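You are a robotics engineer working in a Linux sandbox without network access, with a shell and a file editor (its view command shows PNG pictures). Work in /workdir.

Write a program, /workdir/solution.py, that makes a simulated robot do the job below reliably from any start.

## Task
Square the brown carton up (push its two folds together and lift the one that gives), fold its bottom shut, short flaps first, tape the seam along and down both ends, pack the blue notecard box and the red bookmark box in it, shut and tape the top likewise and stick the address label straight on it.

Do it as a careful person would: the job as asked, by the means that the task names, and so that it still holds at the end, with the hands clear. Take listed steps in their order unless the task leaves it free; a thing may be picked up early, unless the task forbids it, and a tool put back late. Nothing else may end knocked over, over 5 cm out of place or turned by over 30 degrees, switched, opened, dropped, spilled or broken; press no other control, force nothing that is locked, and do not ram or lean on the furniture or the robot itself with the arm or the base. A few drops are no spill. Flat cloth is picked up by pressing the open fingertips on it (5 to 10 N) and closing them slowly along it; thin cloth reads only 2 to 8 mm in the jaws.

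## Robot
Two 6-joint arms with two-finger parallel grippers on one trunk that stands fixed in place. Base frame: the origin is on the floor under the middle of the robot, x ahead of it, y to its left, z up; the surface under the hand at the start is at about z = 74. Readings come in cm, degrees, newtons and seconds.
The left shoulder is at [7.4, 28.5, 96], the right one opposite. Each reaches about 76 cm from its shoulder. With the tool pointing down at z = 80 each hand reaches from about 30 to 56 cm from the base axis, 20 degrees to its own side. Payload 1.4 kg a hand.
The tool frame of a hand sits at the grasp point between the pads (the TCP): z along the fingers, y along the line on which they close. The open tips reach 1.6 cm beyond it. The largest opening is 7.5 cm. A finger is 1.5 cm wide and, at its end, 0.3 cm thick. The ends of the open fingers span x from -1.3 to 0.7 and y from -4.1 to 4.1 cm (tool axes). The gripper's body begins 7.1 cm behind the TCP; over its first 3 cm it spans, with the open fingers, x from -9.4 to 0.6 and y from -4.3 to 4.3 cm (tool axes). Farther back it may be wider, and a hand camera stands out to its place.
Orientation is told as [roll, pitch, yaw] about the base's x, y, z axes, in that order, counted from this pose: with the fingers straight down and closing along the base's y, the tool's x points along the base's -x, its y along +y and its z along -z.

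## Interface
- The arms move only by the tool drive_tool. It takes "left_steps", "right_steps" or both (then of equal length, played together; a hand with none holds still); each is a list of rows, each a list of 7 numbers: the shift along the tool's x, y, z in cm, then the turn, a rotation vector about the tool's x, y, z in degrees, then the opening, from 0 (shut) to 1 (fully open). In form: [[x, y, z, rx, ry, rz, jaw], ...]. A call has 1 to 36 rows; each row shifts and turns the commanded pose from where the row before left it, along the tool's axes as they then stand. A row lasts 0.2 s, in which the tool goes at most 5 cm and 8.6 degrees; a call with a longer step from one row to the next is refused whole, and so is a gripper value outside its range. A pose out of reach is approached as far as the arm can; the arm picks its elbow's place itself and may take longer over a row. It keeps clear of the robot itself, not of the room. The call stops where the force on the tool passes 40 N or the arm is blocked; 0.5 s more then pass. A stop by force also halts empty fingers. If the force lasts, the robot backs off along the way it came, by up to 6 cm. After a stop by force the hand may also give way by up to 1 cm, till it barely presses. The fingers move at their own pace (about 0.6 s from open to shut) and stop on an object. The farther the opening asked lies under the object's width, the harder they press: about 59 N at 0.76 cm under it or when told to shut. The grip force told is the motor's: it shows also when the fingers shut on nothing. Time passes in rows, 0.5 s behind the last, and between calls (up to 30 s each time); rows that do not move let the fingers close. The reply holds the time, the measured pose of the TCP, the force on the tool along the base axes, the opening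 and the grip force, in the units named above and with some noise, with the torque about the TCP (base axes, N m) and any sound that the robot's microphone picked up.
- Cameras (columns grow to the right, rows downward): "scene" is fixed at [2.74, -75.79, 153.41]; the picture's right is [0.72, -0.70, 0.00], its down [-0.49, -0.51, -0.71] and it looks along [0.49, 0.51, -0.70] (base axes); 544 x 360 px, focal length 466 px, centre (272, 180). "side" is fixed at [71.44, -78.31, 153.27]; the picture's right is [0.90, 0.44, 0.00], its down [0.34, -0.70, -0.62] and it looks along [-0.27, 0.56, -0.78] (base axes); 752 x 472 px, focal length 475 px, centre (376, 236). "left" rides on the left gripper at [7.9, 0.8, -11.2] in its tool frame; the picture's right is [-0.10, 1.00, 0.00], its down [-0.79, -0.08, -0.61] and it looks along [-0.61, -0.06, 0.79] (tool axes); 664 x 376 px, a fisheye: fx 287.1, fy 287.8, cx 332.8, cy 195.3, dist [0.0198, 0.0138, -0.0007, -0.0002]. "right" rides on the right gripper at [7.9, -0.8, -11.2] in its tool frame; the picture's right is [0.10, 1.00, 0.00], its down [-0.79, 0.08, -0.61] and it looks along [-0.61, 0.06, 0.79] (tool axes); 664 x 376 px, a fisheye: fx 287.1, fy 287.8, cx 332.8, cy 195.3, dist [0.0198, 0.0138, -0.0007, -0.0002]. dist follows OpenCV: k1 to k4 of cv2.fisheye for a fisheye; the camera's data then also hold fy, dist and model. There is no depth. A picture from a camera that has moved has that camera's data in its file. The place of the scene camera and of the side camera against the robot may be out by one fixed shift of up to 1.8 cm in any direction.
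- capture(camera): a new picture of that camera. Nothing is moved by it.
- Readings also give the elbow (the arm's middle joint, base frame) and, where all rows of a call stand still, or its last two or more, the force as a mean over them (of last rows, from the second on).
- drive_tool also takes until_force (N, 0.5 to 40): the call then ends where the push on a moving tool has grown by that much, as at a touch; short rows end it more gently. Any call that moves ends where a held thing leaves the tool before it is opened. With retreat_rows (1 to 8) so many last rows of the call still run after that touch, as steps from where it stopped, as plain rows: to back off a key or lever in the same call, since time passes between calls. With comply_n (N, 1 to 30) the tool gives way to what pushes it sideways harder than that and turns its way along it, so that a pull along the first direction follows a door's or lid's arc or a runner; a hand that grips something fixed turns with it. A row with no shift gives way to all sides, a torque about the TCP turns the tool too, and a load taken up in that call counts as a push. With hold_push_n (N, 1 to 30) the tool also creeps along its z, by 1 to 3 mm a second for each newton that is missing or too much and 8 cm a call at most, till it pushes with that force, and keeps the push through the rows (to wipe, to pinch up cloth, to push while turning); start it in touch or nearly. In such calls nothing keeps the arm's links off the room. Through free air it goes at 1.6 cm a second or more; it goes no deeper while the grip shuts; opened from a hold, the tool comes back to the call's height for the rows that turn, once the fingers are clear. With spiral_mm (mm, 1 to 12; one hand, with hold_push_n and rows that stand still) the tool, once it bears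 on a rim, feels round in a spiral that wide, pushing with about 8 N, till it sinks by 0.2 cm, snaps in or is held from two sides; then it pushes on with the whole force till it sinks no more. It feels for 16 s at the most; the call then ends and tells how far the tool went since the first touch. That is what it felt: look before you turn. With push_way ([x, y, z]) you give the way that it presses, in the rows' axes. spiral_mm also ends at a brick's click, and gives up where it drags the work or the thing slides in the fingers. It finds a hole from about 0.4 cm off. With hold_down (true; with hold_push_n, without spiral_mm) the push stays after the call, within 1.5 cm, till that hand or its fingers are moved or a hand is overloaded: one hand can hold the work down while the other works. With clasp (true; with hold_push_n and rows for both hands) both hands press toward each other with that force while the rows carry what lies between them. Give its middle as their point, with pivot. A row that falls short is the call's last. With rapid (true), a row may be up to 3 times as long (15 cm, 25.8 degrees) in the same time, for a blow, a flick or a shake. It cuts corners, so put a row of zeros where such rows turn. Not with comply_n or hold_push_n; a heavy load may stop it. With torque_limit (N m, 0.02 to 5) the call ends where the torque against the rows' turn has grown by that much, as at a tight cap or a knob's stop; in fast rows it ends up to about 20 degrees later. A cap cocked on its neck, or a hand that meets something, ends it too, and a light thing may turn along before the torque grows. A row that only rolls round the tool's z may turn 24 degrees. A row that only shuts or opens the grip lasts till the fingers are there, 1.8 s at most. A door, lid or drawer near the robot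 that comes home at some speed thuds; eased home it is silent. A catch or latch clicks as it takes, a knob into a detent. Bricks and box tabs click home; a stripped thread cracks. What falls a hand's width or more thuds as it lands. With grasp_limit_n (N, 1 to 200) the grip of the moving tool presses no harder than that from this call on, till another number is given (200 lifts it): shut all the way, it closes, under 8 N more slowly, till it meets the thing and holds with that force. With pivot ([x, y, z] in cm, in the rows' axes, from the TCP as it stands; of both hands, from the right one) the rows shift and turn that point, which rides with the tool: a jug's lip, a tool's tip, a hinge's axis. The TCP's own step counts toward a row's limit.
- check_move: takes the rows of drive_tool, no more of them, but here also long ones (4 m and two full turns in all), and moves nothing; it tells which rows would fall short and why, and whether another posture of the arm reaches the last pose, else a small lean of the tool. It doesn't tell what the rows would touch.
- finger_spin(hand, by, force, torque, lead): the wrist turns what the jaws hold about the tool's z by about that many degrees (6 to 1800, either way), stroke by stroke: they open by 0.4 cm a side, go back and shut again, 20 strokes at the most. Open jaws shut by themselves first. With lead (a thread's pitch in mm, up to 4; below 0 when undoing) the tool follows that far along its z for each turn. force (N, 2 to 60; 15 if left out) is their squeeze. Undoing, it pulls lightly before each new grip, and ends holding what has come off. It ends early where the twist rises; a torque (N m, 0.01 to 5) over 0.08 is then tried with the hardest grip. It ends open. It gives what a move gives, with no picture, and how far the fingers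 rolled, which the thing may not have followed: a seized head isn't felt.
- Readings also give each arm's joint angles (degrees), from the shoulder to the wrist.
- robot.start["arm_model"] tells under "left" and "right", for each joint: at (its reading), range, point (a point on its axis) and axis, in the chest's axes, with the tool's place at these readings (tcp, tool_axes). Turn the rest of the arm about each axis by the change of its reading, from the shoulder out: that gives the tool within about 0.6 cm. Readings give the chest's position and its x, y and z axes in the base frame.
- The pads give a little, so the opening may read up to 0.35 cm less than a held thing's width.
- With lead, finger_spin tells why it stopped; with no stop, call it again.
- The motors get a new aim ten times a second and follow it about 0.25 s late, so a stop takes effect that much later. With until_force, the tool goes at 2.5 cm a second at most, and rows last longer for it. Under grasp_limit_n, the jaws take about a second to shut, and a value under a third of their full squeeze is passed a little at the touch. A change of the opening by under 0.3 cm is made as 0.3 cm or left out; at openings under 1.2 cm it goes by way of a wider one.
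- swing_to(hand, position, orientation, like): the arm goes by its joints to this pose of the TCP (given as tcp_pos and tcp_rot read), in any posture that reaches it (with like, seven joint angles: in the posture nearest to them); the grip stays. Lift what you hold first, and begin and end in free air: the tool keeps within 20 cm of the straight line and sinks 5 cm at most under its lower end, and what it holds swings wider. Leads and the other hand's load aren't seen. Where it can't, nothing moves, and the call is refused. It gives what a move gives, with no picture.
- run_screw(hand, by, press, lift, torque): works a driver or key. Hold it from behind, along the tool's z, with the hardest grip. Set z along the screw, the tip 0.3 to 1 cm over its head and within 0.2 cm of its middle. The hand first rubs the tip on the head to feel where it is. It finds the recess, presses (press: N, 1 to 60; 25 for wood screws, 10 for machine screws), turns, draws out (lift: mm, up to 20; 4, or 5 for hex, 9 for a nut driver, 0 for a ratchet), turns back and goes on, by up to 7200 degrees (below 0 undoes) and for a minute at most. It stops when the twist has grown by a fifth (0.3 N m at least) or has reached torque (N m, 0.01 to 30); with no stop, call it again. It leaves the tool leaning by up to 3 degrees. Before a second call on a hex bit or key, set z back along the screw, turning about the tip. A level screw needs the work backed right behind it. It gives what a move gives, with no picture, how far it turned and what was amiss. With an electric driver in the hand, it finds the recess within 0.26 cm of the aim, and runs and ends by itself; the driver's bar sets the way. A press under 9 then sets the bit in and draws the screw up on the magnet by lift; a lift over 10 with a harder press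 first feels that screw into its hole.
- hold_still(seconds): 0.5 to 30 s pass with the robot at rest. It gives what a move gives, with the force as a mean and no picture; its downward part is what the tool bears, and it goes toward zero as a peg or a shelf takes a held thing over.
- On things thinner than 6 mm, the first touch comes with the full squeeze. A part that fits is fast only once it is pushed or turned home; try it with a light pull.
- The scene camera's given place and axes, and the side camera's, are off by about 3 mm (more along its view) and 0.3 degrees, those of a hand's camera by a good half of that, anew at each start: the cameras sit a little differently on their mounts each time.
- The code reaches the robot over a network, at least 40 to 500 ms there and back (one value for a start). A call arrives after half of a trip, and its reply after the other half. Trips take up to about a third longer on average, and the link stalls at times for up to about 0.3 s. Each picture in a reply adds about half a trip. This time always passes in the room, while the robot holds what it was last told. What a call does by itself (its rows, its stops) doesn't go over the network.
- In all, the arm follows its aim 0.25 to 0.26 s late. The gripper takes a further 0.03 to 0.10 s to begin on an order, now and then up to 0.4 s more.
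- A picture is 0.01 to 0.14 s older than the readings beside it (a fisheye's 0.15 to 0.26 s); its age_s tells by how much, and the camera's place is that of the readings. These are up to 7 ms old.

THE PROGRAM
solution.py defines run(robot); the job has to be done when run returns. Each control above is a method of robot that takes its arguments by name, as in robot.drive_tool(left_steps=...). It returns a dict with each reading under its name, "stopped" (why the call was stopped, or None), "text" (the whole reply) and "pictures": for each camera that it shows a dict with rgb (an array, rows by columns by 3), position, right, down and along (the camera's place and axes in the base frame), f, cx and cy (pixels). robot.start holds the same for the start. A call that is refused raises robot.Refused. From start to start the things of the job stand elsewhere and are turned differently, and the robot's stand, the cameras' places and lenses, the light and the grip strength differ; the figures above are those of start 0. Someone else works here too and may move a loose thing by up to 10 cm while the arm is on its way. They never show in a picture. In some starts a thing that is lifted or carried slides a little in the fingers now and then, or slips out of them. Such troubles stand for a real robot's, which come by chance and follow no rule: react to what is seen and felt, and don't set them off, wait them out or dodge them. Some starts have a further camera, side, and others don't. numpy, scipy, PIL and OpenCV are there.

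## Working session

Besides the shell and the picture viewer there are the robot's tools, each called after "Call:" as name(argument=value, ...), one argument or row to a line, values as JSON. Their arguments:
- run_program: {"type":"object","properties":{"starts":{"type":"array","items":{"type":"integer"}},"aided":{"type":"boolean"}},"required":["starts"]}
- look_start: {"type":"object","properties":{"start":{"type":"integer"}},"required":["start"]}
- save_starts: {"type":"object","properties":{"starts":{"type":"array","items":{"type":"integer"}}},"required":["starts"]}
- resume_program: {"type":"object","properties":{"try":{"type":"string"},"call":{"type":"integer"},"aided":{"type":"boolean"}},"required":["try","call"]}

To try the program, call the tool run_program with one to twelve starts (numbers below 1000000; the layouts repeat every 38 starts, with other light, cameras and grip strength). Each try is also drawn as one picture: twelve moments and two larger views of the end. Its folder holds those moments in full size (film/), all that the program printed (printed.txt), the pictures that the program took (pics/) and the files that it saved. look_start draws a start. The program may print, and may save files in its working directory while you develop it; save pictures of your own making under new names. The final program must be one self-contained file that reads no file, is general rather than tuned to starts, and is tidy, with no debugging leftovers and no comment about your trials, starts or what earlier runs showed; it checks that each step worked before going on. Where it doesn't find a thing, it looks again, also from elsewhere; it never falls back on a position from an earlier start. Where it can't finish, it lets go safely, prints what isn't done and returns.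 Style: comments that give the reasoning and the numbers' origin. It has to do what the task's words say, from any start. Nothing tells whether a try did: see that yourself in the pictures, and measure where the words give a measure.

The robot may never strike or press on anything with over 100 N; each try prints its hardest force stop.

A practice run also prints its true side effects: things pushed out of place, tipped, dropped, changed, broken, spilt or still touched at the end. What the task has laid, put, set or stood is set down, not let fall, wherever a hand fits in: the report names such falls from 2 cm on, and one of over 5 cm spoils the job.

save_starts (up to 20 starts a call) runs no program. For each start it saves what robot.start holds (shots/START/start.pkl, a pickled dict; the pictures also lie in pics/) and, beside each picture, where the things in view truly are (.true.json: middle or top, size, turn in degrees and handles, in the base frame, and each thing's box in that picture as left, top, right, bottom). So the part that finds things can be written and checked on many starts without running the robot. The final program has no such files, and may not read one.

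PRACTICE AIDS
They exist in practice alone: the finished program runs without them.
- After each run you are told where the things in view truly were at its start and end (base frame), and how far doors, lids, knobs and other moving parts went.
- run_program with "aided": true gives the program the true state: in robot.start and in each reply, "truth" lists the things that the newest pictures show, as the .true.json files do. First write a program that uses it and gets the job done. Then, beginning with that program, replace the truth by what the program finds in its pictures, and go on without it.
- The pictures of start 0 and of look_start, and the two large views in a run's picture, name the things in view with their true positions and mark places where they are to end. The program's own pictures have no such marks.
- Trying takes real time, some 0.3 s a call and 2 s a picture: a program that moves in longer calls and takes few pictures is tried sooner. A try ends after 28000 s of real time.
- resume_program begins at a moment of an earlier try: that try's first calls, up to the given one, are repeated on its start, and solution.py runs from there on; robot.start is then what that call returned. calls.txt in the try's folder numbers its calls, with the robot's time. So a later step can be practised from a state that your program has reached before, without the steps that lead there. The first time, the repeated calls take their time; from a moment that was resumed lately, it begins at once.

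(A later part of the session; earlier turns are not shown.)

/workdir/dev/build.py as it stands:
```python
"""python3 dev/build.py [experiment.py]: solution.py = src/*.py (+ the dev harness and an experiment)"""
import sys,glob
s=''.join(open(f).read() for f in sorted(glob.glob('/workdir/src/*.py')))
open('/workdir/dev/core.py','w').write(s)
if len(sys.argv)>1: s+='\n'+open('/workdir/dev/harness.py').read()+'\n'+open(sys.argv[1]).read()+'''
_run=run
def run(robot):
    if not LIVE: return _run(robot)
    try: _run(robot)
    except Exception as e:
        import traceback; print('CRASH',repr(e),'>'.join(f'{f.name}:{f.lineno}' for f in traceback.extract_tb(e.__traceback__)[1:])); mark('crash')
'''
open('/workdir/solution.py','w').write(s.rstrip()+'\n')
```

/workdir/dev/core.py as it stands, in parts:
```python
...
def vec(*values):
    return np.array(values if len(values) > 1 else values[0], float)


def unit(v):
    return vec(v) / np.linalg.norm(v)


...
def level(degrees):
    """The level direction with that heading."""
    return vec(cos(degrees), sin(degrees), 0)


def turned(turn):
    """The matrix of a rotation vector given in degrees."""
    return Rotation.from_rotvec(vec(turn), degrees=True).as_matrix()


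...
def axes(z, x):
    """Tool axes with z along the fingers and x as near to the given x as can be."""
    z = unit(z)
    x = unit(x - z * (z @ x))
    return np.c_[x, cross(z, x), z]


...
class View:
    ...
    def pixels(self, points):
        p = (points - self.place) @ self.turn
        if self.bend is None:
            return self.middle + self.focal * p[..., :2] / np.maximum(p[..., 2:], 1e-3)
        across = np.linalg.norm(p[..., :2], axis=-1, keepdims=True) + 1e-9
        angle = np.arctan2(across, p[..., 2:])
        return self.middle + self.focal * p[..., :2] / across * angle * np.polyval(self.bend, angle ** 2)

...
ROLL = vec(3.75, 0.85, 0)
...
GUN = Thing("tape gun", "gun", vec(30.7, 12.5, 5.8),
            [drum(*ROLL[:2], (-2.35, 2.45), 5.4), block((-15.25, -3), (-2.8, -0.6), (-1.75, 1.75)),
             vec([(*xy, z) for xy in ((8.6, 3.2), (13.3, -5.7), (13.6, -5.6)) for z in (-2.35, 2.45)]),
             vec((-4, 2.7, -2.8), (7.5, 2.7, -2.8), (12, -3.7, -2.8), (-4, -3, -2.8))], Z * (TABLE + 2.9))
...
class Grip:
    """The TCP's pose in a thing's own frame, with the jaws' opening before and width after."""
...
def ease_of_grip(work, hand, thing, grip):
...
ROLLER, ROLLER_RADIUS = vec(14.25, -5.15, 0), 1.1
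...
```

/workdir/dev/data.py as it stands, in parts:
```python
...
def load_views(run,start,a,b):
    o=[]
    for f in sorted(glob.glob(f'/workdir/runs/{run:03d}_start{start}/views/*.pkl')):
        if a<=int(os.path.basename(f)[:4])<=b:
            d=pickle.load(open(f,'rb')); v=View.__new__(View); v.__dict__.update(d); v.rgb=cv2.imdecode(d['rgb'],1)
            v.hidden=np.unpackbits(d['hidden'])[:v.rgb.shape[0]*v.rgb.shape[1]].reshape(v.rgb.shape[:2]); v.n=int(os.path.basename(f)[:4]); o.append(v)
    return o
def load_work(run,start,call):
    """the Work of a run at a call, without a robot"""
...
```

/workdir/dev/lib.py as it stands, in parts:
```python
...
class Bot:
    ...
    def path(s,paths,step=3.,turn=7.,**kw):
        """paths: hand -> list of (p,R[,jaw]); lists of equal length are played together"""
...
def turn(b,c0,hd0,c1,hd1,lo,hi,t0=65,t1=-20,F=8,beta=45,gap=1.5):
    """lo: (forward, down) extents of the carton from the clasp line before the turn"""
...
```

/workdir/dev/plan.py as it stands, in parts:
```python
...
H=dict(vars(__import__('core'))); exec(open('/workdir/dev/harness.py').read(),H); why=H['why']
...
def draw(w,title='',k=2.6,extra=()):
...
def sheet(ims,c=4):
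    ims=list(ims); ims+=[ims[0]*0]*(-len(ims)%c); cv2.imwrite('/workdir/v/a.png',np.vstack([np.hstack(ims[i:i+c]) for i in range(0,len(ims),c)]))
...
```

```bash
cd /workdir && ls -d */ | head -30; ls tries 2>/dev/null | tail -30; cat lg; grep -l "left the tool" tries/09[2-8]*/printed.txt 2>/dev/null | while read f; do echo $f; grep "left the tool" $f | cut -c1-200; done
```

```text
dev/
pics/
runs/
shots/
src/
start0/
v/
x/
#!/bin/bash
# lg [run[:start]...]: logs, without the sounds
[ -z "$1" ] && set -- $(ls /workdir/runs | tail -1 | cut -d_ -f1)
for r in "$@"; do s=${r#*:}; [ "$s" = "$r" ] && s='*'; for d in /workdir/runs/$(printf %03d $((10#${r%:*})))_start$s; do echo "--- $(basename $d)"
sed -E 's/dz-?0.00 //; s/ th90//; s/np.float64//g; s/ [BT]:-?0,-?0,-?0,-?0//g; s/ B:90,90,90,90//; s/-0\.0([] ,])/0\1/g; s/0\.0([] ])/0\1/g; s/ gun true-believed/ g/; s/([0-9])\.([] ])/\1\2/g; s/ cpu=[0-9]+//; s/^== ([0-9]+) [a-z_]+: call ([0-9]+) t=.*/=\1@\2/; s/  +/ /g' $d/log.txt | cut -c1-200 | awk '/HEARD (rip|snap)/{next} /^=[0-9]/{h=h" "$0;next} {if(h)print h;h="";print} END{if(h)print h}'; done; done
```

```bash
cd /workdir && cat src/30_shapes.py | sed -n 120,284p
```

```text
    turn: np.ndarray = field(default_factory=lambda: np.eye(3))

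    def parts(self):
        return [self.place + part @ self.turn.T for part in self.outline]

    def box(self):
        return Box(self.place, self.turn, self.size / 2)

    def slid(self, change):
        return replace(self, place=self.place + (*change[:2], 0), turn=turned(Z * change[2]) @ self.turn)

    def tumbled(self, change):
        return replace(self, place=self.place + change[:3], turn=turned(change[3:]) @ self.turn)

    @property
    def yaw(self):
        return heading(self.turn[:, 0])


def brick(name, material, size, height=None):
    size = vec(size)
    return Thing(name, material, size, [block(*np.outer(size, (-0.5, 0.5)))],
                 Z * (TABLE + (height or size[2] / 2)))


def lidded(name, material, size):
    """A box of which only the lid, the upper three fifths, is coloured."""
    x, y, z = np.outer(size, (-0.5, 0.5))
    return replace(brick(name, material, size), outline=[block(x, y, z * (0.2, 1))])


def plan_votes(views, material, height, table):
    """On a 1 cm grid at that height: how far the pictures agree that the material is there."""
    grid = PLAN[::PER_CM, ::PER_CM] * (1, 1, 0) + Z * height
    total, count = np.zeros(grid.shape[:2]), np.zeros(grid.shape[:2])
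    for view in views:
        colours, free = view.sample(grid)
        rays = grid - view.place
        weight = free * np.maximum(-rays[..., 2] / np.linalg.norm(rays, axis=-1) - 0.3, 0)
        total += weight * (2 * colour_classes(colours, view)[material] - 1)
        count += weight
    votes = (total / (count + 0.05)).astype(np.float32)
    return grid, np.where(table.distance(PLAN[::PER_CM, ::PER_CM]) < 0.1, votes, np.minimum(votes, 0))


def search_plan(views, thing, table, others=()):
    """The place and turn, to about 1 cm and 5 degrees, at which the thing's plan fits best."""
    grid, votes = plan_votes(views, thing.material, thing.place[2], table)
    for parts in (other.parts() for other in others):
        votes[silhouette(votes.shape, np.concatenate(parts)[:, 1::-1] - grid[0, 0, 1::-1], parts) > 0] = -0.5
    half = int(np.linalg.norm((np.concatenate(thing.parts()) - thing.place)[:, :2], axis=1).max()) + 3
    best = (-np.inf, None)
    for yaw in range(0, 360, 6):
        parts = thing.slid((0, 0, yaw)).parts()
        inside = silhouette((2 * half + 1,) * 2, (np.concatenate(parts) - thing.place)[:, 1::-1] + half, parts)
        # The rim around it must not be of the same colour, or any larger patch would do.
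        rim = cv2.dilate(inside, np.ones((5, 5), np.uint8)) - inside
        fit = cv2.filter2D(votes, -1, inside / inside.sum() - 0.5 * rim / rim.sum(),
                           borderType=cv2.BORDER_CONSTANT)
        at = np.unravel_index(fit.argmax(), fit.shape)
        if fit[at] > best[0]:
            best = (fit[at], thing.slid((*(grid[at] - thing.place)[:2], yaw)))
    return best[1]


# ---------------------------------------------------------------- the things of the job

# Sizes are those of the things themselves. The carton: between the middles of its walls.
LENGTH, WIDTH, HEIGHT, CARD = 21.0, 14.4, 9.6, 0.35
# Per wall (two short, two long): its flaps' creases from mid-height, their length and width.
CREASE, FLAP, FLAP_WIDTH = vec(4.4, 4.4, 4.8, 4.8), vec(7.2, 7.2, 7.4, 7.4), vec(13.4, 13.4, 20.4, 20.4)


@dataclass
class Carton:
    """The axes run along the long walls, across them, and through the tube to its upper end.

    Walls and flaps are counted: short at +x, short at -x, long at +y, long at -y.
    A flap is at 0 degrees in line with its wall and at 90 when shut.
    """
    place: np.ndarray
    turn: np.ndarray
    corner: float = 90.0
    upper: np.ndarray = field(default_factory=lambda: np.zeros(4))
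    lower: np.ndarray = field(default_factory=lambda: np.zeros(4))
    name = "carton"
    material = "card"

    def walls(self):
        """Each wall's middle, the direction along it and its inward normal."""
        d, n, _ = self.turn.T
        short, out = n * sin(self.corner) - d * cos(self.corner), d * sin(self.corner) + n * cos(self.corner)
        middles = self.place + vec(d * LENGTH, -d * LENGTH, short * WIDTH, -short * WIDTH) / 2
        return middles, vec(short, short, d, d), vec(-out, out, -n, n)

    def parts(self):
        middles, along, inward = self.walls()
        u = self.turn[:, 2]
        plates = [(middles, along * vec(WIDTH, WIDTH, LENGTH, LENGTH)[:, None], CREASE[:, None] * 2 * u, inward)]
        for end, angles in ((u, self.upper[:, None]), (-u, self.lower[:, None])):
            reach = (end * cos(angles) + inward * sin(angles)) * FLAP[:, None]
            plates.append((middles + CREASE[:, None] * end + reach / 2, along * FLAP_WIDTH[:, None], reach,
                           inward * cos(angles) - end * sin(angles)))
        signs = block((-0.5, 0.5), (-0.5, 0.5), (-CARD / 2, CARD / 2))
        return [part for centres, *edges in plates for part in centres[:, None] + signs @ np.stack(edges, axis=1)]

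    def hinge(self, k):
        """The middle of an upper flap's crease, and the way in which it folds."""
        middles, _, inward = self.walls()
        return middles[k] + CREASE[k] * self.turn[:, 2], inward[k]

    def box(self):
        return self.bounds

    @cached_property
    def bounds(self):
        corners = (np.concatenate(self.parts()) - self.place) @ self.turn
        low, high = corners.min(axis=0), corners.max(axis=0)
        return Box(self.place + self.turn @ (low + high) / 2, self.turn, (high - low) / 2)

    def slid(self, change):
        return replace(self, place=self.place + (*change[:2], 0), turn=turned(Z * change[2]) @ self.turn)

    def bent(self, change):
        """Slid, with its corner angle changed, and the upper flaps if the change goes on."""
        corner = self.corner + change[3]
        rise = self.turn[2, 1] * WIDTH / 2 * (sin(corner) - sin(self.corner))
        return replace(self, place=self.place + rise * Z, corner=corner,
                       upper=self.upper + (change[4:] if len(change) > 4 else 0)).slid(change)

    @property
    def yaw(self):
        return heading(self.turn[:, 0])


def lying_carton(place, yaw, corner):
    """The tube on one of its long walls."""
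    d = level(yaw)
    return Carton(vec(*place[:2], TABLE + CARD / 2 + WIDTH / 2 * sin(corner)), np.c_[d, Z, cross(d, Z)], corner)


def standing_carton(place, yaw, on_flaps):
    """The tube on end: on its open flaps, or on its shut bottom."""
    if on_flaps:
        return Carton(vec(*place[:2], TABLE + CREASE[2] + FLAP[2]), turned(Z * yaw))
    return Carton(vec(*place[:2], TABLE + CREASE[2] + CARD / 2), turned(Z * yaw), lower=SHUT)


SHUT = np.full(4, 90.0)
# Two layers of card with a little air between them.
FLAT = 3.5
GOODS = (lidded("blue notecard box", "blue", (5.4, 9.6, 3.2)), lidded("red bookmark box", "red", (4.6, 12, 2.6)))
# To the arms the label is thick, or it would slip between the balls that stand for a hand.
LABEL = replace(brick("label", "white", (6.4, 9.6, 0.02), height=7.5), size=vec(6.4, 9.6, 2.4))
FEEDER = brick("label feeder", None, (12, 11.8, 7.5))
# The leaflet leans back on a stand; its white lower margin is what is looked for.
LEAFLET_FOOT = brick("leaflet", "white", (1.5, 42, 1.5))
ROLL = vec(3.75, 0.85, 0)
# The roll, the handle, the tape on its way to the roller, and the plate that carries them.
GUN = Thing("tape gun", "gun", vec(30.7, 12.5, 5.8),
            [drum(*ROLL[:2], (-2.35, 2.45), 5.4), block((-15.25, -3), (-2.8, -0.6), (-1.75, 1.75)),
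             vec([(*xy, z) for xy in ((8.6, 3.2), (13.3, -5.7), (13.6, -5.6)) for z in (-2.35, 2.45)]),
             vec((-4, 2.7, -2.8), (7.5, 2.7, -2.8), (12, -3.7, -2.8), (-4, -3, -2.8))], Z * (TABLE + 2.9))
# What the roll looks like from above, however the gun lies: at least this patch.
ANY_ROLL = Thing(GUN.name, "gun", vec(9, 9, 2), [drum(0, 0, (-1, 1), 4.5)], Z * (TABLE + 4.3))
```

```bash
cd /workdir && ls runs | awk -F_ '{print $1}' | uniq -c | tail -14; for f in runs/09[2-8]*/log.txt; do n=$(grep -c "Trying again" $f); echo "$(dirname $f | xargs basename) $(grep -o '^== [0-9]*' $f | tail -1) :: $(grep "Trying again\|Looking again\|Stopped" $f | cut -c1-110 | tr '\n' '|')"; done
```

```text
      1 085
      6 086
      6 087
      1 088
      1 089
      1 090
      1 091
      6 092
      1 093
      6 094
      1 095
      1 096
      8 097
     10 098
092_start0 == 2 :: Trying again: the tape gun does not stay where it was seen|Trying again: there is no room to square the carton up|Trying again: there is no room to square the carton up|Trying again: there is no room to square the carton up|
092_start17 == 4 :: Trying again: the fingers have missed a flap|Trying again: the short flaps have not gone in|Trying again: the short flaps have not gone in|
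092_start2 == 4 :: Trying again: stopped in row 7 (right hand): the held thing left the tool; the commanded pose is now the measu|Trying again: the short flaps have not gone in|Trying again: the short flaps have not gone in|Trying again: the right hand cannot reach [ 52. -23. 102.]|
092_start33 == 17 :: 
092_start6 == 11 :: Trying again: the short flaps have not gone in|Trying again: the short flaps have not gone in|Trying again: the short flaps have not gone in|
092_start8 == 13 :: Trying again: stopped in row 30 (right hand): the held thing left the tool; the commanded pose is now the meas|Trying again: stopped in row 5 (right hand): the held thing left the tool; the commanded pose is now the measu|Trying again: the red bookmark box has been moved|Trying again: the tape gun has been moved|Trying again: the tape gun has been moved|Trying again: the tape gun has been moved|
093_start2 == 6 :: 
094_start0 ==  :: Trying again: stopped in row 7 (right hand): the held thing left the tool; the commanded pose is now the measu|Trying again: stopped in row 7 (right hand): the held thing left the tool; the commanded pose is now the measu|Trying again: the left hand cannot reach [ 39. -18.  87.]|
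094_start1 == 17 :: 
094_start17 == 10 :: Trying again: the red bookmark box does not go down into the carton|Trying again: the red bookmark box does not go down into the carton|Trying again: the red bookmark box does not go down into the carton|
094_start29 == 3 :: Looking again: there is no room to close the carton|Trying again: the carton does not stand|Looking again: there is no room to close the carton|Trying again: the carton does not stand|Looking again: there is no room to close the carton|Trying again: the carton does not stand|Looking again: there is no room to close the carton|
094_start32 == 17 :: Trying again: the tape does not stick|Trying again: the left hand finds no free way to [ 32. -12.  87.]|
094_start8 == 2 :: Trying again: the carton does not stay open|Trying again: the carton does not stay open|Trying again: the carton does not stay open|
095_start29 == 4 :: 
096_start29 == 4 :: 
097_start38 == 5 :: Trying again: the blue notecard box has been moved|Trying again: the right hand cannot reach [ 31. -23. 106.]|Trying again: the fingers have missed a flap|Trying again: the fingers have missed a flap|
097_start41 == 18 :: Trying again: stopped in row 6 (right hand): the held thing left the tool; the commanded pose is now the measu|
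097_start45 == 6 :: Trying again: the tape gun does not stay where it was seen|Trying again: the tape gun does not stay where it was seen|Trying again: the tape gun does not stay where it was seen|
097_start46 == 18 :: Trying again: stopped in row 11 (left hand): the held thing left the tool; the commanded pose is now the measu|
097_start50 == 18 :: Trying again: stopped in row 6 (left hand): the held thing left the tool; the commanded pose is now the measur|
097_start51 == 4 :: Looking again: the fingers have missed the flap|Trying again: the carton does not stand|Looking again: a short flap does not go in|Trying again: the short flaps have not gone in|Looking again: there is no room to hold the carton|Trying again: the short flaps have not gone in|Looking again: there is no room to hold the carton|Trying again: the short flaps have not gone in|Looking again: there is no room to hold the carton|
097_start55 == 18 :: Trying again: the right hand finds no free way to [ 29. -23. 104.]|
097_start67 == 14 :: Trying again: the blue notecard box has been moved|Trying again: the tape gun has been moved|Trying again: there is no room to take the label|Trying again: there is no room to take the label|Trying again: there is no room to take the label|
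098_start38 == 18 :: 
098_start40 == 18 :: Trying again: stopped in row 12 (right hand): the held thing left the tool; the commanded pose is now the meas|
098_start42 == 1 :: Trying again: the left hand has missed the blue notecard box|Trying again: the blue notecard box has been moved|Trying again: the blue notecard box has been moved|
098_start44 == 18 :: Trying again: stopped in row 9 (left hand): the held thing left the tool; the commanded pose is now the measur|
098_start45 == 6 :: Trying again: stopped in row 7 (right hand): the held thing left the tool; the commanded pose is now the measu|Trying again: there is no room to move the tape gun|Trying again: there is no room to move the tape gun|
098_start47 == 18 :: 
098_start49 == 6 :: Trying again: the tape does not stick|Trying again: the right hand cannot reach [ 24.  29. 112.]|Trying again: the right hand cannot reach [ 24.  29. 112.]|
098_start51 == 18 :: Looking again: the folds do not give|Trying again: the carton does not stay open|Looking again: there is no room to square the carton up|Looking again: there is no room to square the carton up|Trying again: the carton does not stay open|Trying again: the right hand finds no free way to [ 29. -23. 104.]|
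098_start53 == 14 :: Trying again: the label is not in the left hand|Trying again: the label is not to be seen|Trying again: the label is not to be seen|
098_start67 == 18 :: Trying again: stopped in row 6 (left hand): the held thing left the tool; the commanded pose is now the measur|
```

```bash
cd /workdir && cat src/65_flaps.py
```

```text
# ---------------------------------------------------------------- folding the flaps

# The flaps, with the carton's length pointing to the robot's left.
SHORT, NEAR, FAR = {"left": 0, "right": 1}, 2, 3


def on_flap(carton, k, turn, angle, force=0.0, jaw=0.35, radius=5.3):
    """The flap between the open fingers, the outer one's pad pushing it over."""
    hinge, inward = carton.hinge(k)
    pad = -np.sign(inward @ turn[:, 1]) * jaw * OPENING / 2 * Y
    onwards = inward * cos(angle) - Z * sin(angle)
    point = hinge + radius * (inward * sin(angle) + Z * cos(angle)) - 0.2 * onwards
    return replace(tips_at(point - turn @ pad, turn, jaw, force * onwards), contact=TIP + pad)


# Ways to hold a hand at a short flap: its tilt along the crease and, for reach, its lean inwards.
AT_SHORTS = [(25, 0), (10, 0), (40, 0), (25, 10), (25, 20), (10, 20), (40, 20), (25, 30)]


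def short_turn(carton, hand, style, angle=0):
    """The jaws close across the flap. Deep in the carton the fingers lean, to keep off its rim."""
    inward = carton.hinge(SHORT[hand])[1]
    lean = turned(cross(inward, Z) * np.interp(angle, (0, 100), (style[1], 20)))
    return lean @ pointing(heading(inward) + (90 if hand == "left" else -90), style[0])


def on_short(carton, hand, style, angle, force=0.0):
    # Half folded, the flap lies across the jaws, and would wedge between them unless they are wide.
    jaw = np.interp(angle, (8, 35, 70, 100), (0.35, 0.55, 0.55, 0.35))
    return on_flap(carton, SHORT[hand], short_turn(carton, hand, style, angle), angle, force, jaw)


def over_short(carton, hand, style, radius=5.2, jaw=0):
    """Astride the flap. Pinched, it bends out nearly into line with the fingers."""
    (hinge, inward), angle = carton.hinge(SHORT[hand]), carton.upper[SHORT[hand]] if jaw else -0.8 * style[1]
    return tips_at(hinge + radius * (inward * sin(angle) + Z * cos(angle)), short_turn(carton, hand, style), jaw)


def short_style(work, hand, found, goal):
    """The best way for that hand to take its short flap and fold it at the goal, and the room left."""
    def rate(style):
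        way = [on_short(goal, hand, style, angle) for angle in (0, 45, 90, 137)]
        way.append(way[0].shifted(4 * Z))
        taking = [over_short(replace(found, upper=np.zeros(4)), hand, style, radius, 0.7) for radius in (9, 5)]
        return min(work.ease(replace(goal, upper=SHUT), **{hand: way}),
                   work.ease(replace(found, upper=SHUT), **{hand: taking}) + 1)

    return roomiest(AT_SHORTS, rate)


def take_shorts(work, goal, styles):
    """Pinch both short flaps, and by them slide the carton to the goal and make it square."""
    arms, found = work.arms, work.carton

    def pinching(pose, *how):
        return {hand: over_short(pose, hand, styles[hand], *how) for hand in HANDS}

    work.travel(**pinching(found, 9, 0.7))
    arms.move(step=1.5, **pinching(found, 5.2, 0.7))
    # Leaning fingers would tip the light carton, unless the upright ones already hold it.
    for hand in sorted(HANDS, key=lambda hand: styles[hand][1]):
        arms.move(**{hand: pinching(found)[hand]})
        check(0.05 < arms.grip(hand, 0) < 1, "the fingers have missed a flap")
    # The creases pull the tube back against the soft hands, by a sixth of the way that it has come.
    way = together([pinching(replace(pose, corner=corner)) for pose, corner
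                    in zip(sliding(found, goal), np.linspace(found.corner, 90 - (found.corner - 90) / 6, 7))])
    arms.move(step=1, turn=3, **{hand: [aim.shifted(0.3 * Z) for aim in aims] + aims[-1:] for hand, aims in way.items()})
    trailing = np.mean([arms.measured(hand).tip - arms.aim[hand].tip for hand in HANDS], axis=0)
    work.note(replace(found, place=goal.place + trailing * (1, 1, 0), turn=goal.turn, corner=90))


def fold_short(work, hand, style):
    """Fold that hand's short flap, while the other hand pinches another flap and takes up the push.

    A flap springs back by 55 degrees, so it has to be folded as far as it goes, to 137. It gives at
    about 5.5 N. The soft arm trails a stiffer flap, and the finger would then slide down to the
    crease, so the force is corrected every 20 degrees.
    """
    arms, carton, other, k = work.arms, work.carton, other_than(hand), SHORT[hand]
    pinch, held, (hinge, inward) = arms.aim[other], arms.measured(other).tip, carton.hinge(k)

    def push(*way, twist=0):
        turn = turned(Z * twist) @ pinch.turn
        arms.move(step=1, **{hand: list(way), other: [tips_at(pinch.tip, turn, 0, -aim.force * (1, 1, 0)) for aim in way]})

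    def fold(start, twist, force=5.5):
        for angle in (angle for angle in range(20, 141, 20) if angle > start + 5):
            push(*(on_short(carton, hand, style, angle - before, force) for before in (12, 0)), twist=twist)
            tool, moved = arms.measured(hand), (arms.measured(other).tip - held) * (1, 1, 0)
            out = tool.place + tool.turn @ arms.aim[hand].contact - hinge - moved
            felt = np.degrees(np.arctan2(out @ inward, out[2]))
            if felt < angle - 35:
                break
            force += 0.08 * (angle - felt) + 1.5 * (angle == 120)
        return felt

    if not arms.aim[hand].jaw:
        # Pinching jaws open under load, lest the tube spring out of square and block the flap.
        push(replace(arms.aim[hand], force=5.5 * inward))
    reached = fold(carton.upper[k], 0)
    # In a tube 3 degrees out of square, the flap's corner lands on a wall. Twisting the other hand shears it.
    for twist in (4, -4):
        if reached < 120:
            push(on_short(carton, hand, style, min(reached, 65), 2))
            reached = fold(min(reached, 65), twist)
    work.note(replace(carton, upper=np.where(np.arange(4) == k, max(reached - 55, carton.upper[k]), carton.upper)))
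    push(*(on_short(carton, hand, style, min(reached, angle)) for angle in (120, 90, 60)),
         over_short(replace(carton, upper=np.zeros(4)), hand, style, 9, 0.35))
    arms.grip(other, 0.6)
    arms.move(**{other: arms.aim[other].backed(5)})
    check(reached > 120, "a short flap does not go in")


def at_long_end(carton, hand, hold, angle, jaw=0):
    """A long flap, at that angle, between the fingers at the hand's own end of it."""
    (k, tilt, roll), away = hold, carton.yaw + 180 * (hand == "left")
    hinge, inward = carton.hinge(k)
    swing = turned(cross(Z, inward) * angle)
    return tips_at(hinge - 7.8 * level(away) + swing @ (4.8 * Z), swing @ pointing(away, tilt, roll), jaw)


def hold_by_long(work, hand, passing):
    """Hold the carton by a long flap, clear of the other hand's way."""
    carton = work.carton

    def taking(hold):
        on = at_long_end(carton, hand, hold, carton.upper[hold[0]], 0.7)
        return [on.backed(3).shifted(2 * Z), on]

    off, on = taking(choose("hold the carton", product((FAR, NEAR), (15, 35, 65, 55, 75), (0, 180)), lambda hold: min(
        work.ease(replace(carton, upper=SHUT), **{hand: aim, other_than(hand): passing}) for aim in taking(hold))))
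    work.travel(**{hand: off, other_than(hand): passing[0]})
    work.arms.move(step=1.5, **{hand: on})
    check(0.05 < work.arms.grip(hand, 0) < 1, "the fingers have missed a flap")


def fold_shorts(work, goal):
    """Fold the short flaps in, unless they are. The first one then keeps the tube square for the second."""
    if work.carton.upper[:2].max() < 20:
        styles = {hand: short_style(work, hand, work.carton, replace(goal, corner=90))[0] for hand in HANDS}
        take_shorts(work, goal, styles)
        fold_short(work, "left", styles["left"])
    for hand in HANDS:
        carton, resting = work.carton, work.carton.upper[SHORT[hand]]
        if resting < 65:
            style = short_style(work, hand, carton, carton)[0]
            way = [on_short(carton, hand, style, angle) for angle in (resting - 10, 70, 137)]
            hold_by_long(work, other_than(hand), [way[0].shifted(5 * Z), *way])
            work.arms.move(step=1.5, **{hand: way[0]})
            fold_short(work, hand, style)


# Ways to hold the hands at the long flaps, each coming along the creases from its own end. The left
# one pinches its flap; the right one only pushes, so besides its tilt it may slant against the creases.
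AT_LONGS = {"left": [(FAR, tilt, 0) for tilt in (65, 55, 75)],
            "right": list(product((-10, -20, -28), (35, 45, 25)))}
HALF_SHUT = 50
# Where the flaps come to rest once all four have been folded.
AJAR = vec(86, 86, 45, 45)


def long_turn(carton, style):
    return pointing(carton.yaw + style[0], style[1])


def top_of(carton):
    """The middle of the seam when the upper flaps are shut."""
    return carton.place + (CREASE[2] + CARD / 2) * Z


def bending_far(carton, style, angle, jaw=0):
    """The far flap pinched at its left end and turned about its crease.

    The crease takes 50 N cm. With 9 N downwards along a line 5.5 cm inside it, the hand gives
    that moment, and the carton neither slides nor tips.
    """
    aim, (hinge, inward) = at_long_end(carton, "left", style, angle, jaw), carton.hinge(FAR)
    line = hinge + 7.8 * level(carton.yaw) + min(5.5, angle / 3) * inward
    return replace(aim, force=-9 * Z * (jaw == 0), contact=(line - aim.place) @ aim.turn)


def far_way(carton, style):
    """The left hand's aims: off its flap and astride it, bending it, drawing off."""
    d, angles = level(carton.yaw), np.linspace(carton.upper[FAR], HALF_SHUT, 7)
    on, last = bending_far(carton, style, angles[0], 0.7), bending_far(carton, style, HALF_SHUT, 0.3)
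    bending = [bending_far(carton, style, angle) for angle in angles]
    return [on.shifted(3 * d + 3 * Z), on], bending, [last, last.shifted(5 * d)]


def on_both_shorts(carton):
    """Fully open, the fingers just span the gap between the two short flaps."""
    on = tips_at(top_of(carton) + 1.5 * level(carton.yaw + 90) - 0.9 * Z, pointing(carton.yaw - 90, 25), 1, -2 * Z)
    return [on.backed(10), on.backed(3), on]


def on_both_longs(carton, style, along, angle, force):
    """One finger on each long flap, so that their sideways pushes cancel."""
    gap = (WIDTH - 2 * 5.4 * sin(angle) + CARD * cos(angle) + 1.5 * abs(sin(style[0]))) / abs(cos(style[0]))
    point = top_of(carton) + along * level(carton.yaw) + 5.4 * cos(angle) * Z
    return tips_at(point, long_turn(carton, style), min(1, gap / OPENING), -force * Z)


def shutting(carton, style, along):
    return [on_both_longs(carton, style, along, angle, 14) for angle in (HALF_SHUT, 60, 70, 80, 90)]


def near_way(carton, style):
    """The right hand's aims: over its flap and outside it, pushing it half shut, shutting both, drawing off.

    While one finger pushes, the hand is rolled so that the other passes over the far flap's edge.
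    """
    d = level(carton.yaw)
    steps = ((-20, 0, 10, 18), (-20, 0, 6.5, 18), (0, 2, 6, 18), (10, 6, 6, 18), (20, 8, 6, 18), (35, 8.5, 5.8, 18),
             (HALF_SHUT, 8.5, 5.5, 12))
    way = [on_flap(carton, NEAR, turned(-roll * d) @ long_turn(carton, style), angle, force, 1, radius).shifted(2 * d)
           for angle, force, radius, roll in steps]
    leaving = [on_both_longs(carton, style, 2, angle, 0) for angle in (90, 60, 40)]
    return way[:2], way[2:], shutting(carton, style, 2 + 3 * sin(style[0])), leaving + [leaving[-1].shifted(5 * Z)]


def chain(*parts):
    return [aim for part in parts for aim in (part if isinstance(part, list) else [part])]


def long_style(work, carton, hand):
    way = far_way if hand == "left" else near_way
    return roomiest(AT_LONGS[hand], lambda style: work.ease(replace(carton, upper=SHUT), **{hand: chain(*way(carton, style))}))


def fold_longs(work):
    """Fold the long flaps down once; they then stay about half shut.

    The short flaps stand some 10 degrees proud, and a long flap would wedge on their edges. So
    they are held down until the far flap lies on them.
    """
    arms, carton = work.arms, work.carton
    left, right = (long_style(work, carton, hand)[0] for hand in HANDS)
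    (taking, bending, leaving), (over, pushing, pressing, rising) = far_way(carton, left), near_way(carton, right)
    holding = on_both_shorts(carton)
    work.travel(left=taking[0], right=holding[0])
    arms.move(step=1.5, left=taking[1])
    check(0.05 < arms.grip("left", 0) < 1, "the fingers have missed a flap")
    arms.move(step=1.5, right=holding)
    arms.move(step=1, turn=3, left=bending)
    arms.move(right=[holding[0], *over])
    # The left hand takes up the right one's push, or the carton would slide and tip.
    for aim in pushing:
        arms.move(step=1, right=aim, left=replace(bending[-1], force=bending[-1].force - aim.force * (1, 1, 0)))
    arms.move(step=1, right=replace(pressing[0], force=-10 * Z), left=replace(bending[-1], force=np.zeros(3)))
    for hand, way in (("left", leaving), ("right", pressing)):
        for aim in way:
            arms.move(step=1, **{hand: aim})
    arms.move(step=1, right=rising)
```

```bash
cd /workdir && ./lg 98:45; cat dev/plan.py; ls runs/098_start45 runs/098_start45/film; tail -5 runs/098_start45/calls.txt | cut -c1-200
```

```text
--- 098_start45
offset [-1.1 -0.1 0]
 =0@56 =1@74 =2@92
 #128 seen [36.3 -11.7 81.2] hd109 c78 [0 0 0 0] m0.99 | [36.2 -11.5 81.5] hd108 sh79 T:1,-0,0,0
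 =3@128
 #133 STOP stopped in row 4 (left hand): the force on the tool passed its limit at 43 N (the readings are from after the stop); the commanded pose is now the measured one
 #134 STOP stopped in row 3 (left hand): the force on the tool passed its limit at 40 N (the readings are from after the stop); the commanded pose is now the measured one
 #143 seen [37.3 -12.6 81.2] hd109 c79 [0 0 0 0] m0.99 | [37.3 -12.7 81.5] hd109 sh77 T:1,-0,0,0
 #161 seen [40.5 -18.8 86.2] hd129 c109 [0 0 0 0] m0.98 | [40.5 -18.8 86.1] hd129 sh70 B:-0,-0,0,-8 T:0,-0,2,0
 =4@161
 #205 seen [39.8 -18.9 86.2] hd130 c93 [ 89 88 -1 -10] m0.96 | [39.7 -18.7 86.1] hd129 sh87 B:80,80,-1,-6 T:0,-0,0,1
 =5@205
 #235 seen [38.7 -18.8 86.2] hd128 c92 [85 88 48 46] m0.94 | [38.6 -18.7 86.1] hd128 sh88 B:88,88,48,47 T:0,-0,1,1
 =6@235
 #264 STOP stopped in row 7 (right hand): the held thing left the tool; the commanded pose is now the measured one
Trying again: stopped in row 7 (right hand): the held thing left the tool; the commanded pose is now the measured one
 #265 STOP stopped in row 1 (right hand): the held thing left the tool; the commanded pose is now the measured one
 #282 seen [38.2 -17.8 86.2] hd128 c92 [90 90 90 90] m0.98 | [38.2 -17.8 86.1] hd129 sh88 B:88,88,53,53 T:0,0,0,2
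Trying again: there is no room to move the tape gun
Trying again: there is no room to move the tape gun
Not done 7 taping the bottom: there is no room to move the tape gun #351
> label [11.8 -22.8 -4.6] turn77.9 tilt0 z[81.4, 81.6]
"""top views of layouts / Work states"""
import sys; sys.path.insert(0,'/workdir/dev')
from data import *
def layout(n):
    L=pickle.load(open('/workdir/dev/layouts.pkl','rb'))[n]; w=Work.__new__(Work); w.arms=Arms(Fake(n)); w.things={}; w.homes={}; w.carried={}
    lo,hi=np.array((L['edge'],-78,64.)),np.array((95.7,max(L['gun'][1]+94,L['blue'][1]+8,L['red'][1]+8),74)); w.table=Box((lo+hi)/2,np.eye(3),(hi-lo)/2)
    w.note(leaflet_at(laid(LEAFLET_FOOT,*L['leaf'])))
    for t,k in((GUN,'gun'),(GOODS[0],'blue'),(GOODS[1],'red'),(LABEL,'label')): w.note(laid(t,*L[k]))
    w.note(feeder_under(w.things['label'])); w.note(lying_carton(L['carton'][:2],L['carton'][2],FLAT)); return w
H=dict(vars(__import__('core'))); exec(open('/workdir/dev/harness.py').read(),H); why=H['why']
def last(n):
    w=Work.__new__(Work); w.arms=Arms(Fake(0)); w.eyes=Eyes.__new__(Eyes)
    for o,d in zip((w,w.arms,w.eyes),H['thaw'](pickle.load(open(f'/tmp/mock/last{n}.pkl','rb')))): o.__dict__.update(d)
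    return w
def draw(w,title='',k=2.6,extra=()):
    im=np.full((int(85*k),int(125*k),3),255,'u1'); px=lambda p:np.int32(np.c_[(45-p[:,1])*k,(95-p[:,0])*k])
    cv2.fillConvexPoly(im,cv2.convexHull(px(w.table.corners())),(215,215,215))
    for y in range(-70,50,10): cv2.line(im,*map(tuple,px(vec([(0,y),(99,y)])).tolist()),(190,190,190) if y else (120,120,120))
    for x in range(20,90,10): cv2.line(im,*map(tuple,px(vec([(x,-99),(x,99)])).tolist()),(190,190,190) if x!=50 else (120,120,120))
    C={'carton':(60,130,190),'tape gun':(0,0,150),'blue notecard box':(255,0,0),'red bookmark box':(0,0,255),'label':(255,255,255)}
    for n,t in sorted(w.things.items(),key=lambda a:a[0]=='label'):
        for p in t.parts(): cv2.fillConvexPoly(im,cv2.convexHull(px(p)),C.get(n,(90,90,90)))
    for t in extra: cv2.polylines(im,[cv2.convexHull(px(t.box().corners()))],1,(0,160,0))
    cv2.putText(im,str(title),(3,16),0,.55,(0,0,0),2); return im
def sheet(ims,c=4):
    ims=list(ims); ims+=[ims[0]*0]*(-len(ims)%c); cv2.imwrite('/workdir/v/a.png',np.vstack([np.hstack(ims[i:i+c]) for i in range(0,len(ims),c)]))
if __name__=='__main__': sheet(draw(layout(int(n)),n) for n in sys.argv[1:])
runs/098_start45:
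calls.txt
film
film.png
log.txt
pics
printed.txt
solution.py
states.pkl
views

runs/098_start45/film:
00_0s.png
01_48s.png
02_96s.png
03_137s.png
04_191s.png
05_253s.png
06_390s.png
07_522s.png
08_622s.png
09_698s.png
10_782s.png
11_869s.png
353 862.5 s drive_tool
354 863.8 s drive_tool
355 865.6 s drive_tool
356 867.1 s drive_tool
357 868.8 s drive_tool
```

```bash
cd /workdir && cat x/full.py; wc -l dev/harness.py; grep -n "^def \|^class " dev/harness.py
```

```text
NOSIDE=(42,47,49,53)
def run(robot): job(robot)
166 dev/harness.py
8:def freeze(o):
13:def thaw(o):
19:def state(w):
22:class Spy:
38:def states(run,start='*'):
44:def begin(robot,run=None,call=None,start='*'):
66:def mark(tag):
68:def cap(*cs):
71:def f1(v): return '['+' '.join(f'{x:.1f}' for x in v)+']'
73:def offset():
75:def tr(n):
78:def tframe():
83:def ang(n): return S.T['brown carton '+n]['now']
84:def st(tag='',hands=HANDS,carton=True):
93:def bel():
95:def push(h):
101:def trace(hands=HANDS):
109:def tapes(): print('  ',[{k:v for k,v in t.items() if k!='box'} for n,t in S.T.items() if 'tape' in n and n!='red tape gun'])
110:def why(w,*T,loads=None,without=(),**ways):
126:def gun():
132:def s2(tag=''):
135:def job(robot,run=None,call=None,start='*',first=0,last=99):
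157:def verdict():
162:def truth():
```

```bash
cd /workdir && sed -n '19,66p;135,166p' dev/harness.py; grep -n "def " dev/data.py
```

```text
def state(w):
    cut=lambda o,*k:{n:v for n,v in vars(o).items() if n not in k}
    return freeze((cut(w,'robot','arms','eyes'),cut(w.arms,'robot','reply','random'),cut(w.eyes,'robot','arms')))
class Spy:
    def __init__(s,robot):
        s.robot=robot; s.start=robot.start; s.Refused=robot.Refused; s.T={}; s.work=None; s.r=robot.start; s.n=0; s.off=np.zeros(3); s.note(robot.start)
    def note(s,r):
        for t in r.get('truth',[]) or []: s.T[t['name']]=t
        if 't' in r: s.r=r
        if LIVE and s.work:
            with open('states.pkl','ab') as f: pickle.dump((s.n,{k:v for k,v in s.r.items() if k not in('pictures','text','truth')},s.T,s.off,state(s.work)),f)
        if r.get('stopped'): print(f'   #{s.n} STOP',r['stopped'])
        if LIVE and r.get('heard'): print(f'   #{s.n} HEARD',r['heard'])
        for k in r:
            if 'reach' in k or 'short' in k: print(f'   #{s.n} SHORT',k,r[k])
        return r
    def __getattr__(s,n):
        def call(**kw): r=getattr(s.robot,n)(**kw); s.n+=1; return s.note(r)
        return call
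def states(run,start='*'):
    o={}
    with open(glob.glob(f'/workdir/runs/{run:03d}_start{start}')[0]+'/states.pkl','rb') as f:
        while True:
            try: x=pickle.load(f); o[x[0]]=x
            except EOFError: return o
def begin(robot,run=None,call=None,start='*'):
    global S,ARMS,W
    if LIVE: sys.stdout=open('log.txt','w',buffering=1)
    S=Spy(robot)
    if LIVE and run is None and int(os.getcwd().split('start')[-1].split('/')[0]) in NOSIDE:
        S.start={**S.start,'pictures':{k:v for k,v in S.start['pictures'].items() if k!='side'}}; print('no side camera')
    if run is None: W=Work(S)
    else:
        S.n,r,T,S.off,stt=states(run,start)[call]; S.T={**T,**S.T}
        if not LIVE: robot.resume(r,thaw(stt)[1]['command']); S.start=S.r=robot.start
        W=Work.__new__(Work); W.robot=S; W.arms=Arms(S); W.eyes=Eyes.__new__(Eyes); W.eyes.robot,W.eyes.arms=S,W.arms
        for o,d in zip((W,W.arms,W.eyes),thaw(stt)): o.__dict__.update(d)
    S.work=W; ARMS=W.arms
    take=W.eyes.take
    def keep(c):
        v=take(c)
        if LIVE and W.table is not None:
            os.makedirs('views',exist_ok=True); d={k:x for k,x in vars(v).items() if k!='rgb'}; d['hidden']=np.packbits(v.hidden); d['rgb']=cv2.imencode('.png',v.rgb)[1]
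            pickle.dump(d,open(f'views/{S.n:04d}_{c}.pkl','wb'))
        return v
    Eyes.take_=getattr(Eyes,'take_',Eyes.take); take=lambda c:Eyes.take_(W.eyes,c); Eyes.take=lambda s,c:keep(c)
    return W
def mark(tag):
def job(robot,run=None,call=None,start='*',first=0,last=99):
    """the steps first..last with marks"""
    w=begin(robot,run,call,start); inspect=Work.inspect; match=Work.match; M=[]
    def spy(s,*a,**k):
        M.clear(); r=inspect(s,*a,**k)
        if LIVE: print(f'   #{S.n} seen',f1(r.place),f'hd{r.yaw:.0f} c{r.corner:.0f}',r.upper.round().astype(int),f'm{M[-1]:.2f}'+('!'*(len(M)>3)),truth())
        return r
    def spy2(s,*a): M.append(match(s,*a)); return M[-1]
    Work.inspect=spy; Work.match=spy2
    carry0=carry
    def carry1(work,hand,name,way):
        q=vec([work.arms.joints(hand,a) for a in way[1:]]); e=min(slack(q).min()/4,work.arms.clearance(hand,q,work.boxes(name)).min())
        if e<=0.5: print(f'> #{S.n} carry {name[:4]} by travel {e:.1f}',why(work,without=[name],**{hand:way[1:]}))
        carry0(work,hand,name,way)
    globals()['carry']=carry1
    for k,(what,step,*a) in enumerate(STEPS):
        if not first<=k<=last: continue
        try: persist(w,step,*a,tries=4 if LIVE else 1)
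        except Failed as e: print(f'Not done {k} {what}: {e} #{S.n}'); break
        if k==0 and LIVE: offset()
        mark(f'{k} {step.__name__}')
    if last==99 and LIVE: free_hands(w); verdict()
def verdict():
    try:
        c,d,n,u=tframe(); t=S.T['address label']; d=d*np.sign(d@level(W.carton.yaw)); p=(vec(t['centre'])+S.off-c)@np.c_[d,np.cross(Z,d),Z]
        print('> label',f1(p),f"turn{wrap(t['yaw']-heading(d)+90,180):.1f} tilt{t['tilt']} z{t['foot_top_z']}")
    except KeyError as e: print('> no truth',e)
def truth():
    try: c,d,n,u=tframe()
    except KeyError: return ''
    g=lambda n:f"{S.T.get('brown carton '+n,{}).get('now',np.nan):.0f}"
    return f"| {f1(c)} hd{heading(d):.0f} sh{g('left wall')} B:"+','.join(g(w+' bottom flap') for w in('left','right','front','back'))+' T:'+','.join(g(w+' top flap') for w in('left','right','front','back'))
7:    def __init__(s,start): s.start=pickle.load(open(f'/workdir/shots/{start%38}/start.pkl','rb'))
8:def survey(d):
20:def overlay(sights,thing,k=1):
29:def load_views(run,start,a,b):
36:def load_work(run,start,call):
```

View /workdir/runs/098_start45/film/11_869s.png

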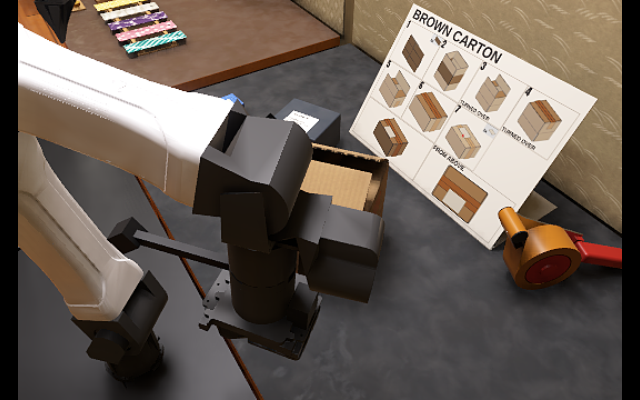

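```bash
cd /workdir && python3 dev/build.py x/full.py && cat > /tmp/a.py <<'E'
import sys; sys.path.insert(0,'/workdir/dev')
from plan import *
w=load_work(98,45,351); g=w.things[GUN.name]; print(g.place,g.turn.round(2), w.things['leaflet'].place)
S=H['states'](98,45)[351][2]; print({k:v for k,v in S['red tape gun'].items() if k!='box'})
for nm,p in (('roll',ROLL),('roller',ROLLER),('handle',vec(-6,-1.7,0))): print(nm,(g.place+g.turn@p).round(1))
res=[]
for a,sl,side in product(range(0,360,15),(-45,0,45),(1,-1)):
    gr=Grip(ROLL+4.4*level(a),axes(-level(a+sl),side*level(a+sl+90)),1,5.1); res.append((ease_of_grip(w,'right',g,gr),'roll',a,sl,side))
for a,t,t2,side in product(range(0,360,30),(-45,-20,0,20,45),(0,180),(1,-1)):
    gr=Grip(vec(13.3,-4.1,0),turned(level(a)*t2)@turned(level(a+90)*t)@axes(-Z,side*level(a)),1,3); res.append((ease_of_grip(w,'right',g,gr),'nose',a,t,t2,side))
for r in sorted(res,reverse=True)[:12]: print(r)
print(max(r for r in res if r[1]=='roll'))
sheet([draw(w,k=6)],1)
E
python3 /tmp/a.py; ls runs/098_start45/pics | tail -20
```

```text
[ 69.84 -45.64  79.12] [[-0.85 -0.35 -0.39]
 [ 0.36  0.14 -0.92]
 [ 0.37 -0.93  0.01]] [ 78.94 -14.2   83.76]
{'name': 'red tape gun', 'centre': [70.7, -45.3, 78.9], 'size': [30.7, 12.5, 5.8], 'yaw': 157.0, 'tilt': 90, 'foot_top_z': [67.6, 90.3], 'handles': [[79.3, -49.0, 77.2]]}
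roll [ 66.3 -44.2  79.7]
roller [ 59.5 -41.1  89.2]
handle [ 75.5 -48.1  78.4]
(np.float64(5.208576638806731), 'nose', 180, -45, 0, -1)
(np.float64(5.208576638806731), 'nose', 0, 45, 0, 1)
(np.float64(5.115747196340454), 'nose', 330, 45, 0, 1)
(np.float64(5.115747196340445), 'nose', 150, -45, 0, -1)
(np.float64(5.07830700364325), 'nose', 180, -45, 0, 1)
(np.float64(5.078307003643246), 'nose', 0, 45, 0, -1)
(np.float64(4.583307251794192), 'nose', 330, 45, 0, -1)
(np.float64(4.583307251794174), 'nose', 150, -45, 0, 1)
(np.float64(3.4429346502834854), 'nose', 180, -45, 180, -1)
(np.float64(3.4429346502834854), 'nose', 0, 45, 180, 1)
(np.float64(1.500000000000011), 'roll', 0, 0, 1)
(np.float64(1.4533524383099525), 'nose', 180, -20, 0, -1)
(np.float64(1.500000000000011), 'roll', 0, 0, 1)
349_left.json
349_left.png
352_left.json
352_left.png
357_right.json
357_right.png
360_right.json
360_right.png
363_right.json
363_right.png
366_right.json
366_right.png
370_right.json
370_right.png
374_right.json
374_right.png
377_scene.json
377_scene.png
378_side.json
378_side.png
```

```bash
cd /workdir && cat > /tmp/a.py <<'E'
import sys; sys.path.insert(0,'/workdir/dev')
from plan import *
w=load_work(98,45,351); g=w.things[GUN.name]
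vs=load_views(98,45,283,351); ims=[]
for v in vs:
    d=g.place-v.place
    if np.linalg.norm(d)<60 and unit(d)@v.turn[:,2]>0.75:
        p=v.pixels(np.array([g.place+g.turn@vec(6,-1,0)])) if hasattr(v,'pixels') else None
        ims.append((np.linalg.norm(d),v,p))
print(len(vs),[round(i[0]) for i in ims],[m for m in dir(vs[0]) if not m.startswith('_')])
E
python3 /tmp/a.py
```

```text
19 [58, 58, 46, 50] ['bend', 'camera', 'focal', 'hidden', 'hide', 'joints', 'middle', 'n', 'pixels', 'place', 'rgb', 'sample', 'table_light', 'table_tint', 'turn']
```

```bash
cd /workdir && cat >> /tmp/a.py <<'E'
out=[]
def crop(v,c,r):
    p=v.pixels(np.array([c])); p=p[0] if isinstance(p,tuple) else p; x,y=np.ravel(p)[:2]; h=r*v.focal[0]/np.linalg.norm(c-v.place)
    M=np.array([[180/h,0,180-x*180/h],[0,180/h,180-y*180/h]]); return cv2.warpAffine(v.rgb[...,::-1].copy(),M,(360,360),flags=cv2.INTER_CUBIC)
out=[crop(v,g.place+g.turn@vec(6,-1,0),13) for d,v,p in ims[1:]]
w=load_work(98,45,60); g=w.things[GUN.name]
vs=sorted(load_views(98,45,56,74)+load_views(98,45,235,264),key=lambda v:np.linalg.norm(v.place-g.place))
out+=[crop(v,g.place+g.turn@vec(6,-1,0),12) for v in vs[:3]]
sheet(out,3)
E
python3 /tmp/a.py
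```

```text
19 [58, 58, 46, 50] ['bend', 'camera', 'focal', 'hidden', 'hide', 'joints', 'middle', 'n', 'pixels', 'place', 'rgb', 'sample', 'table_light', 'table_tint', 'turn']
```

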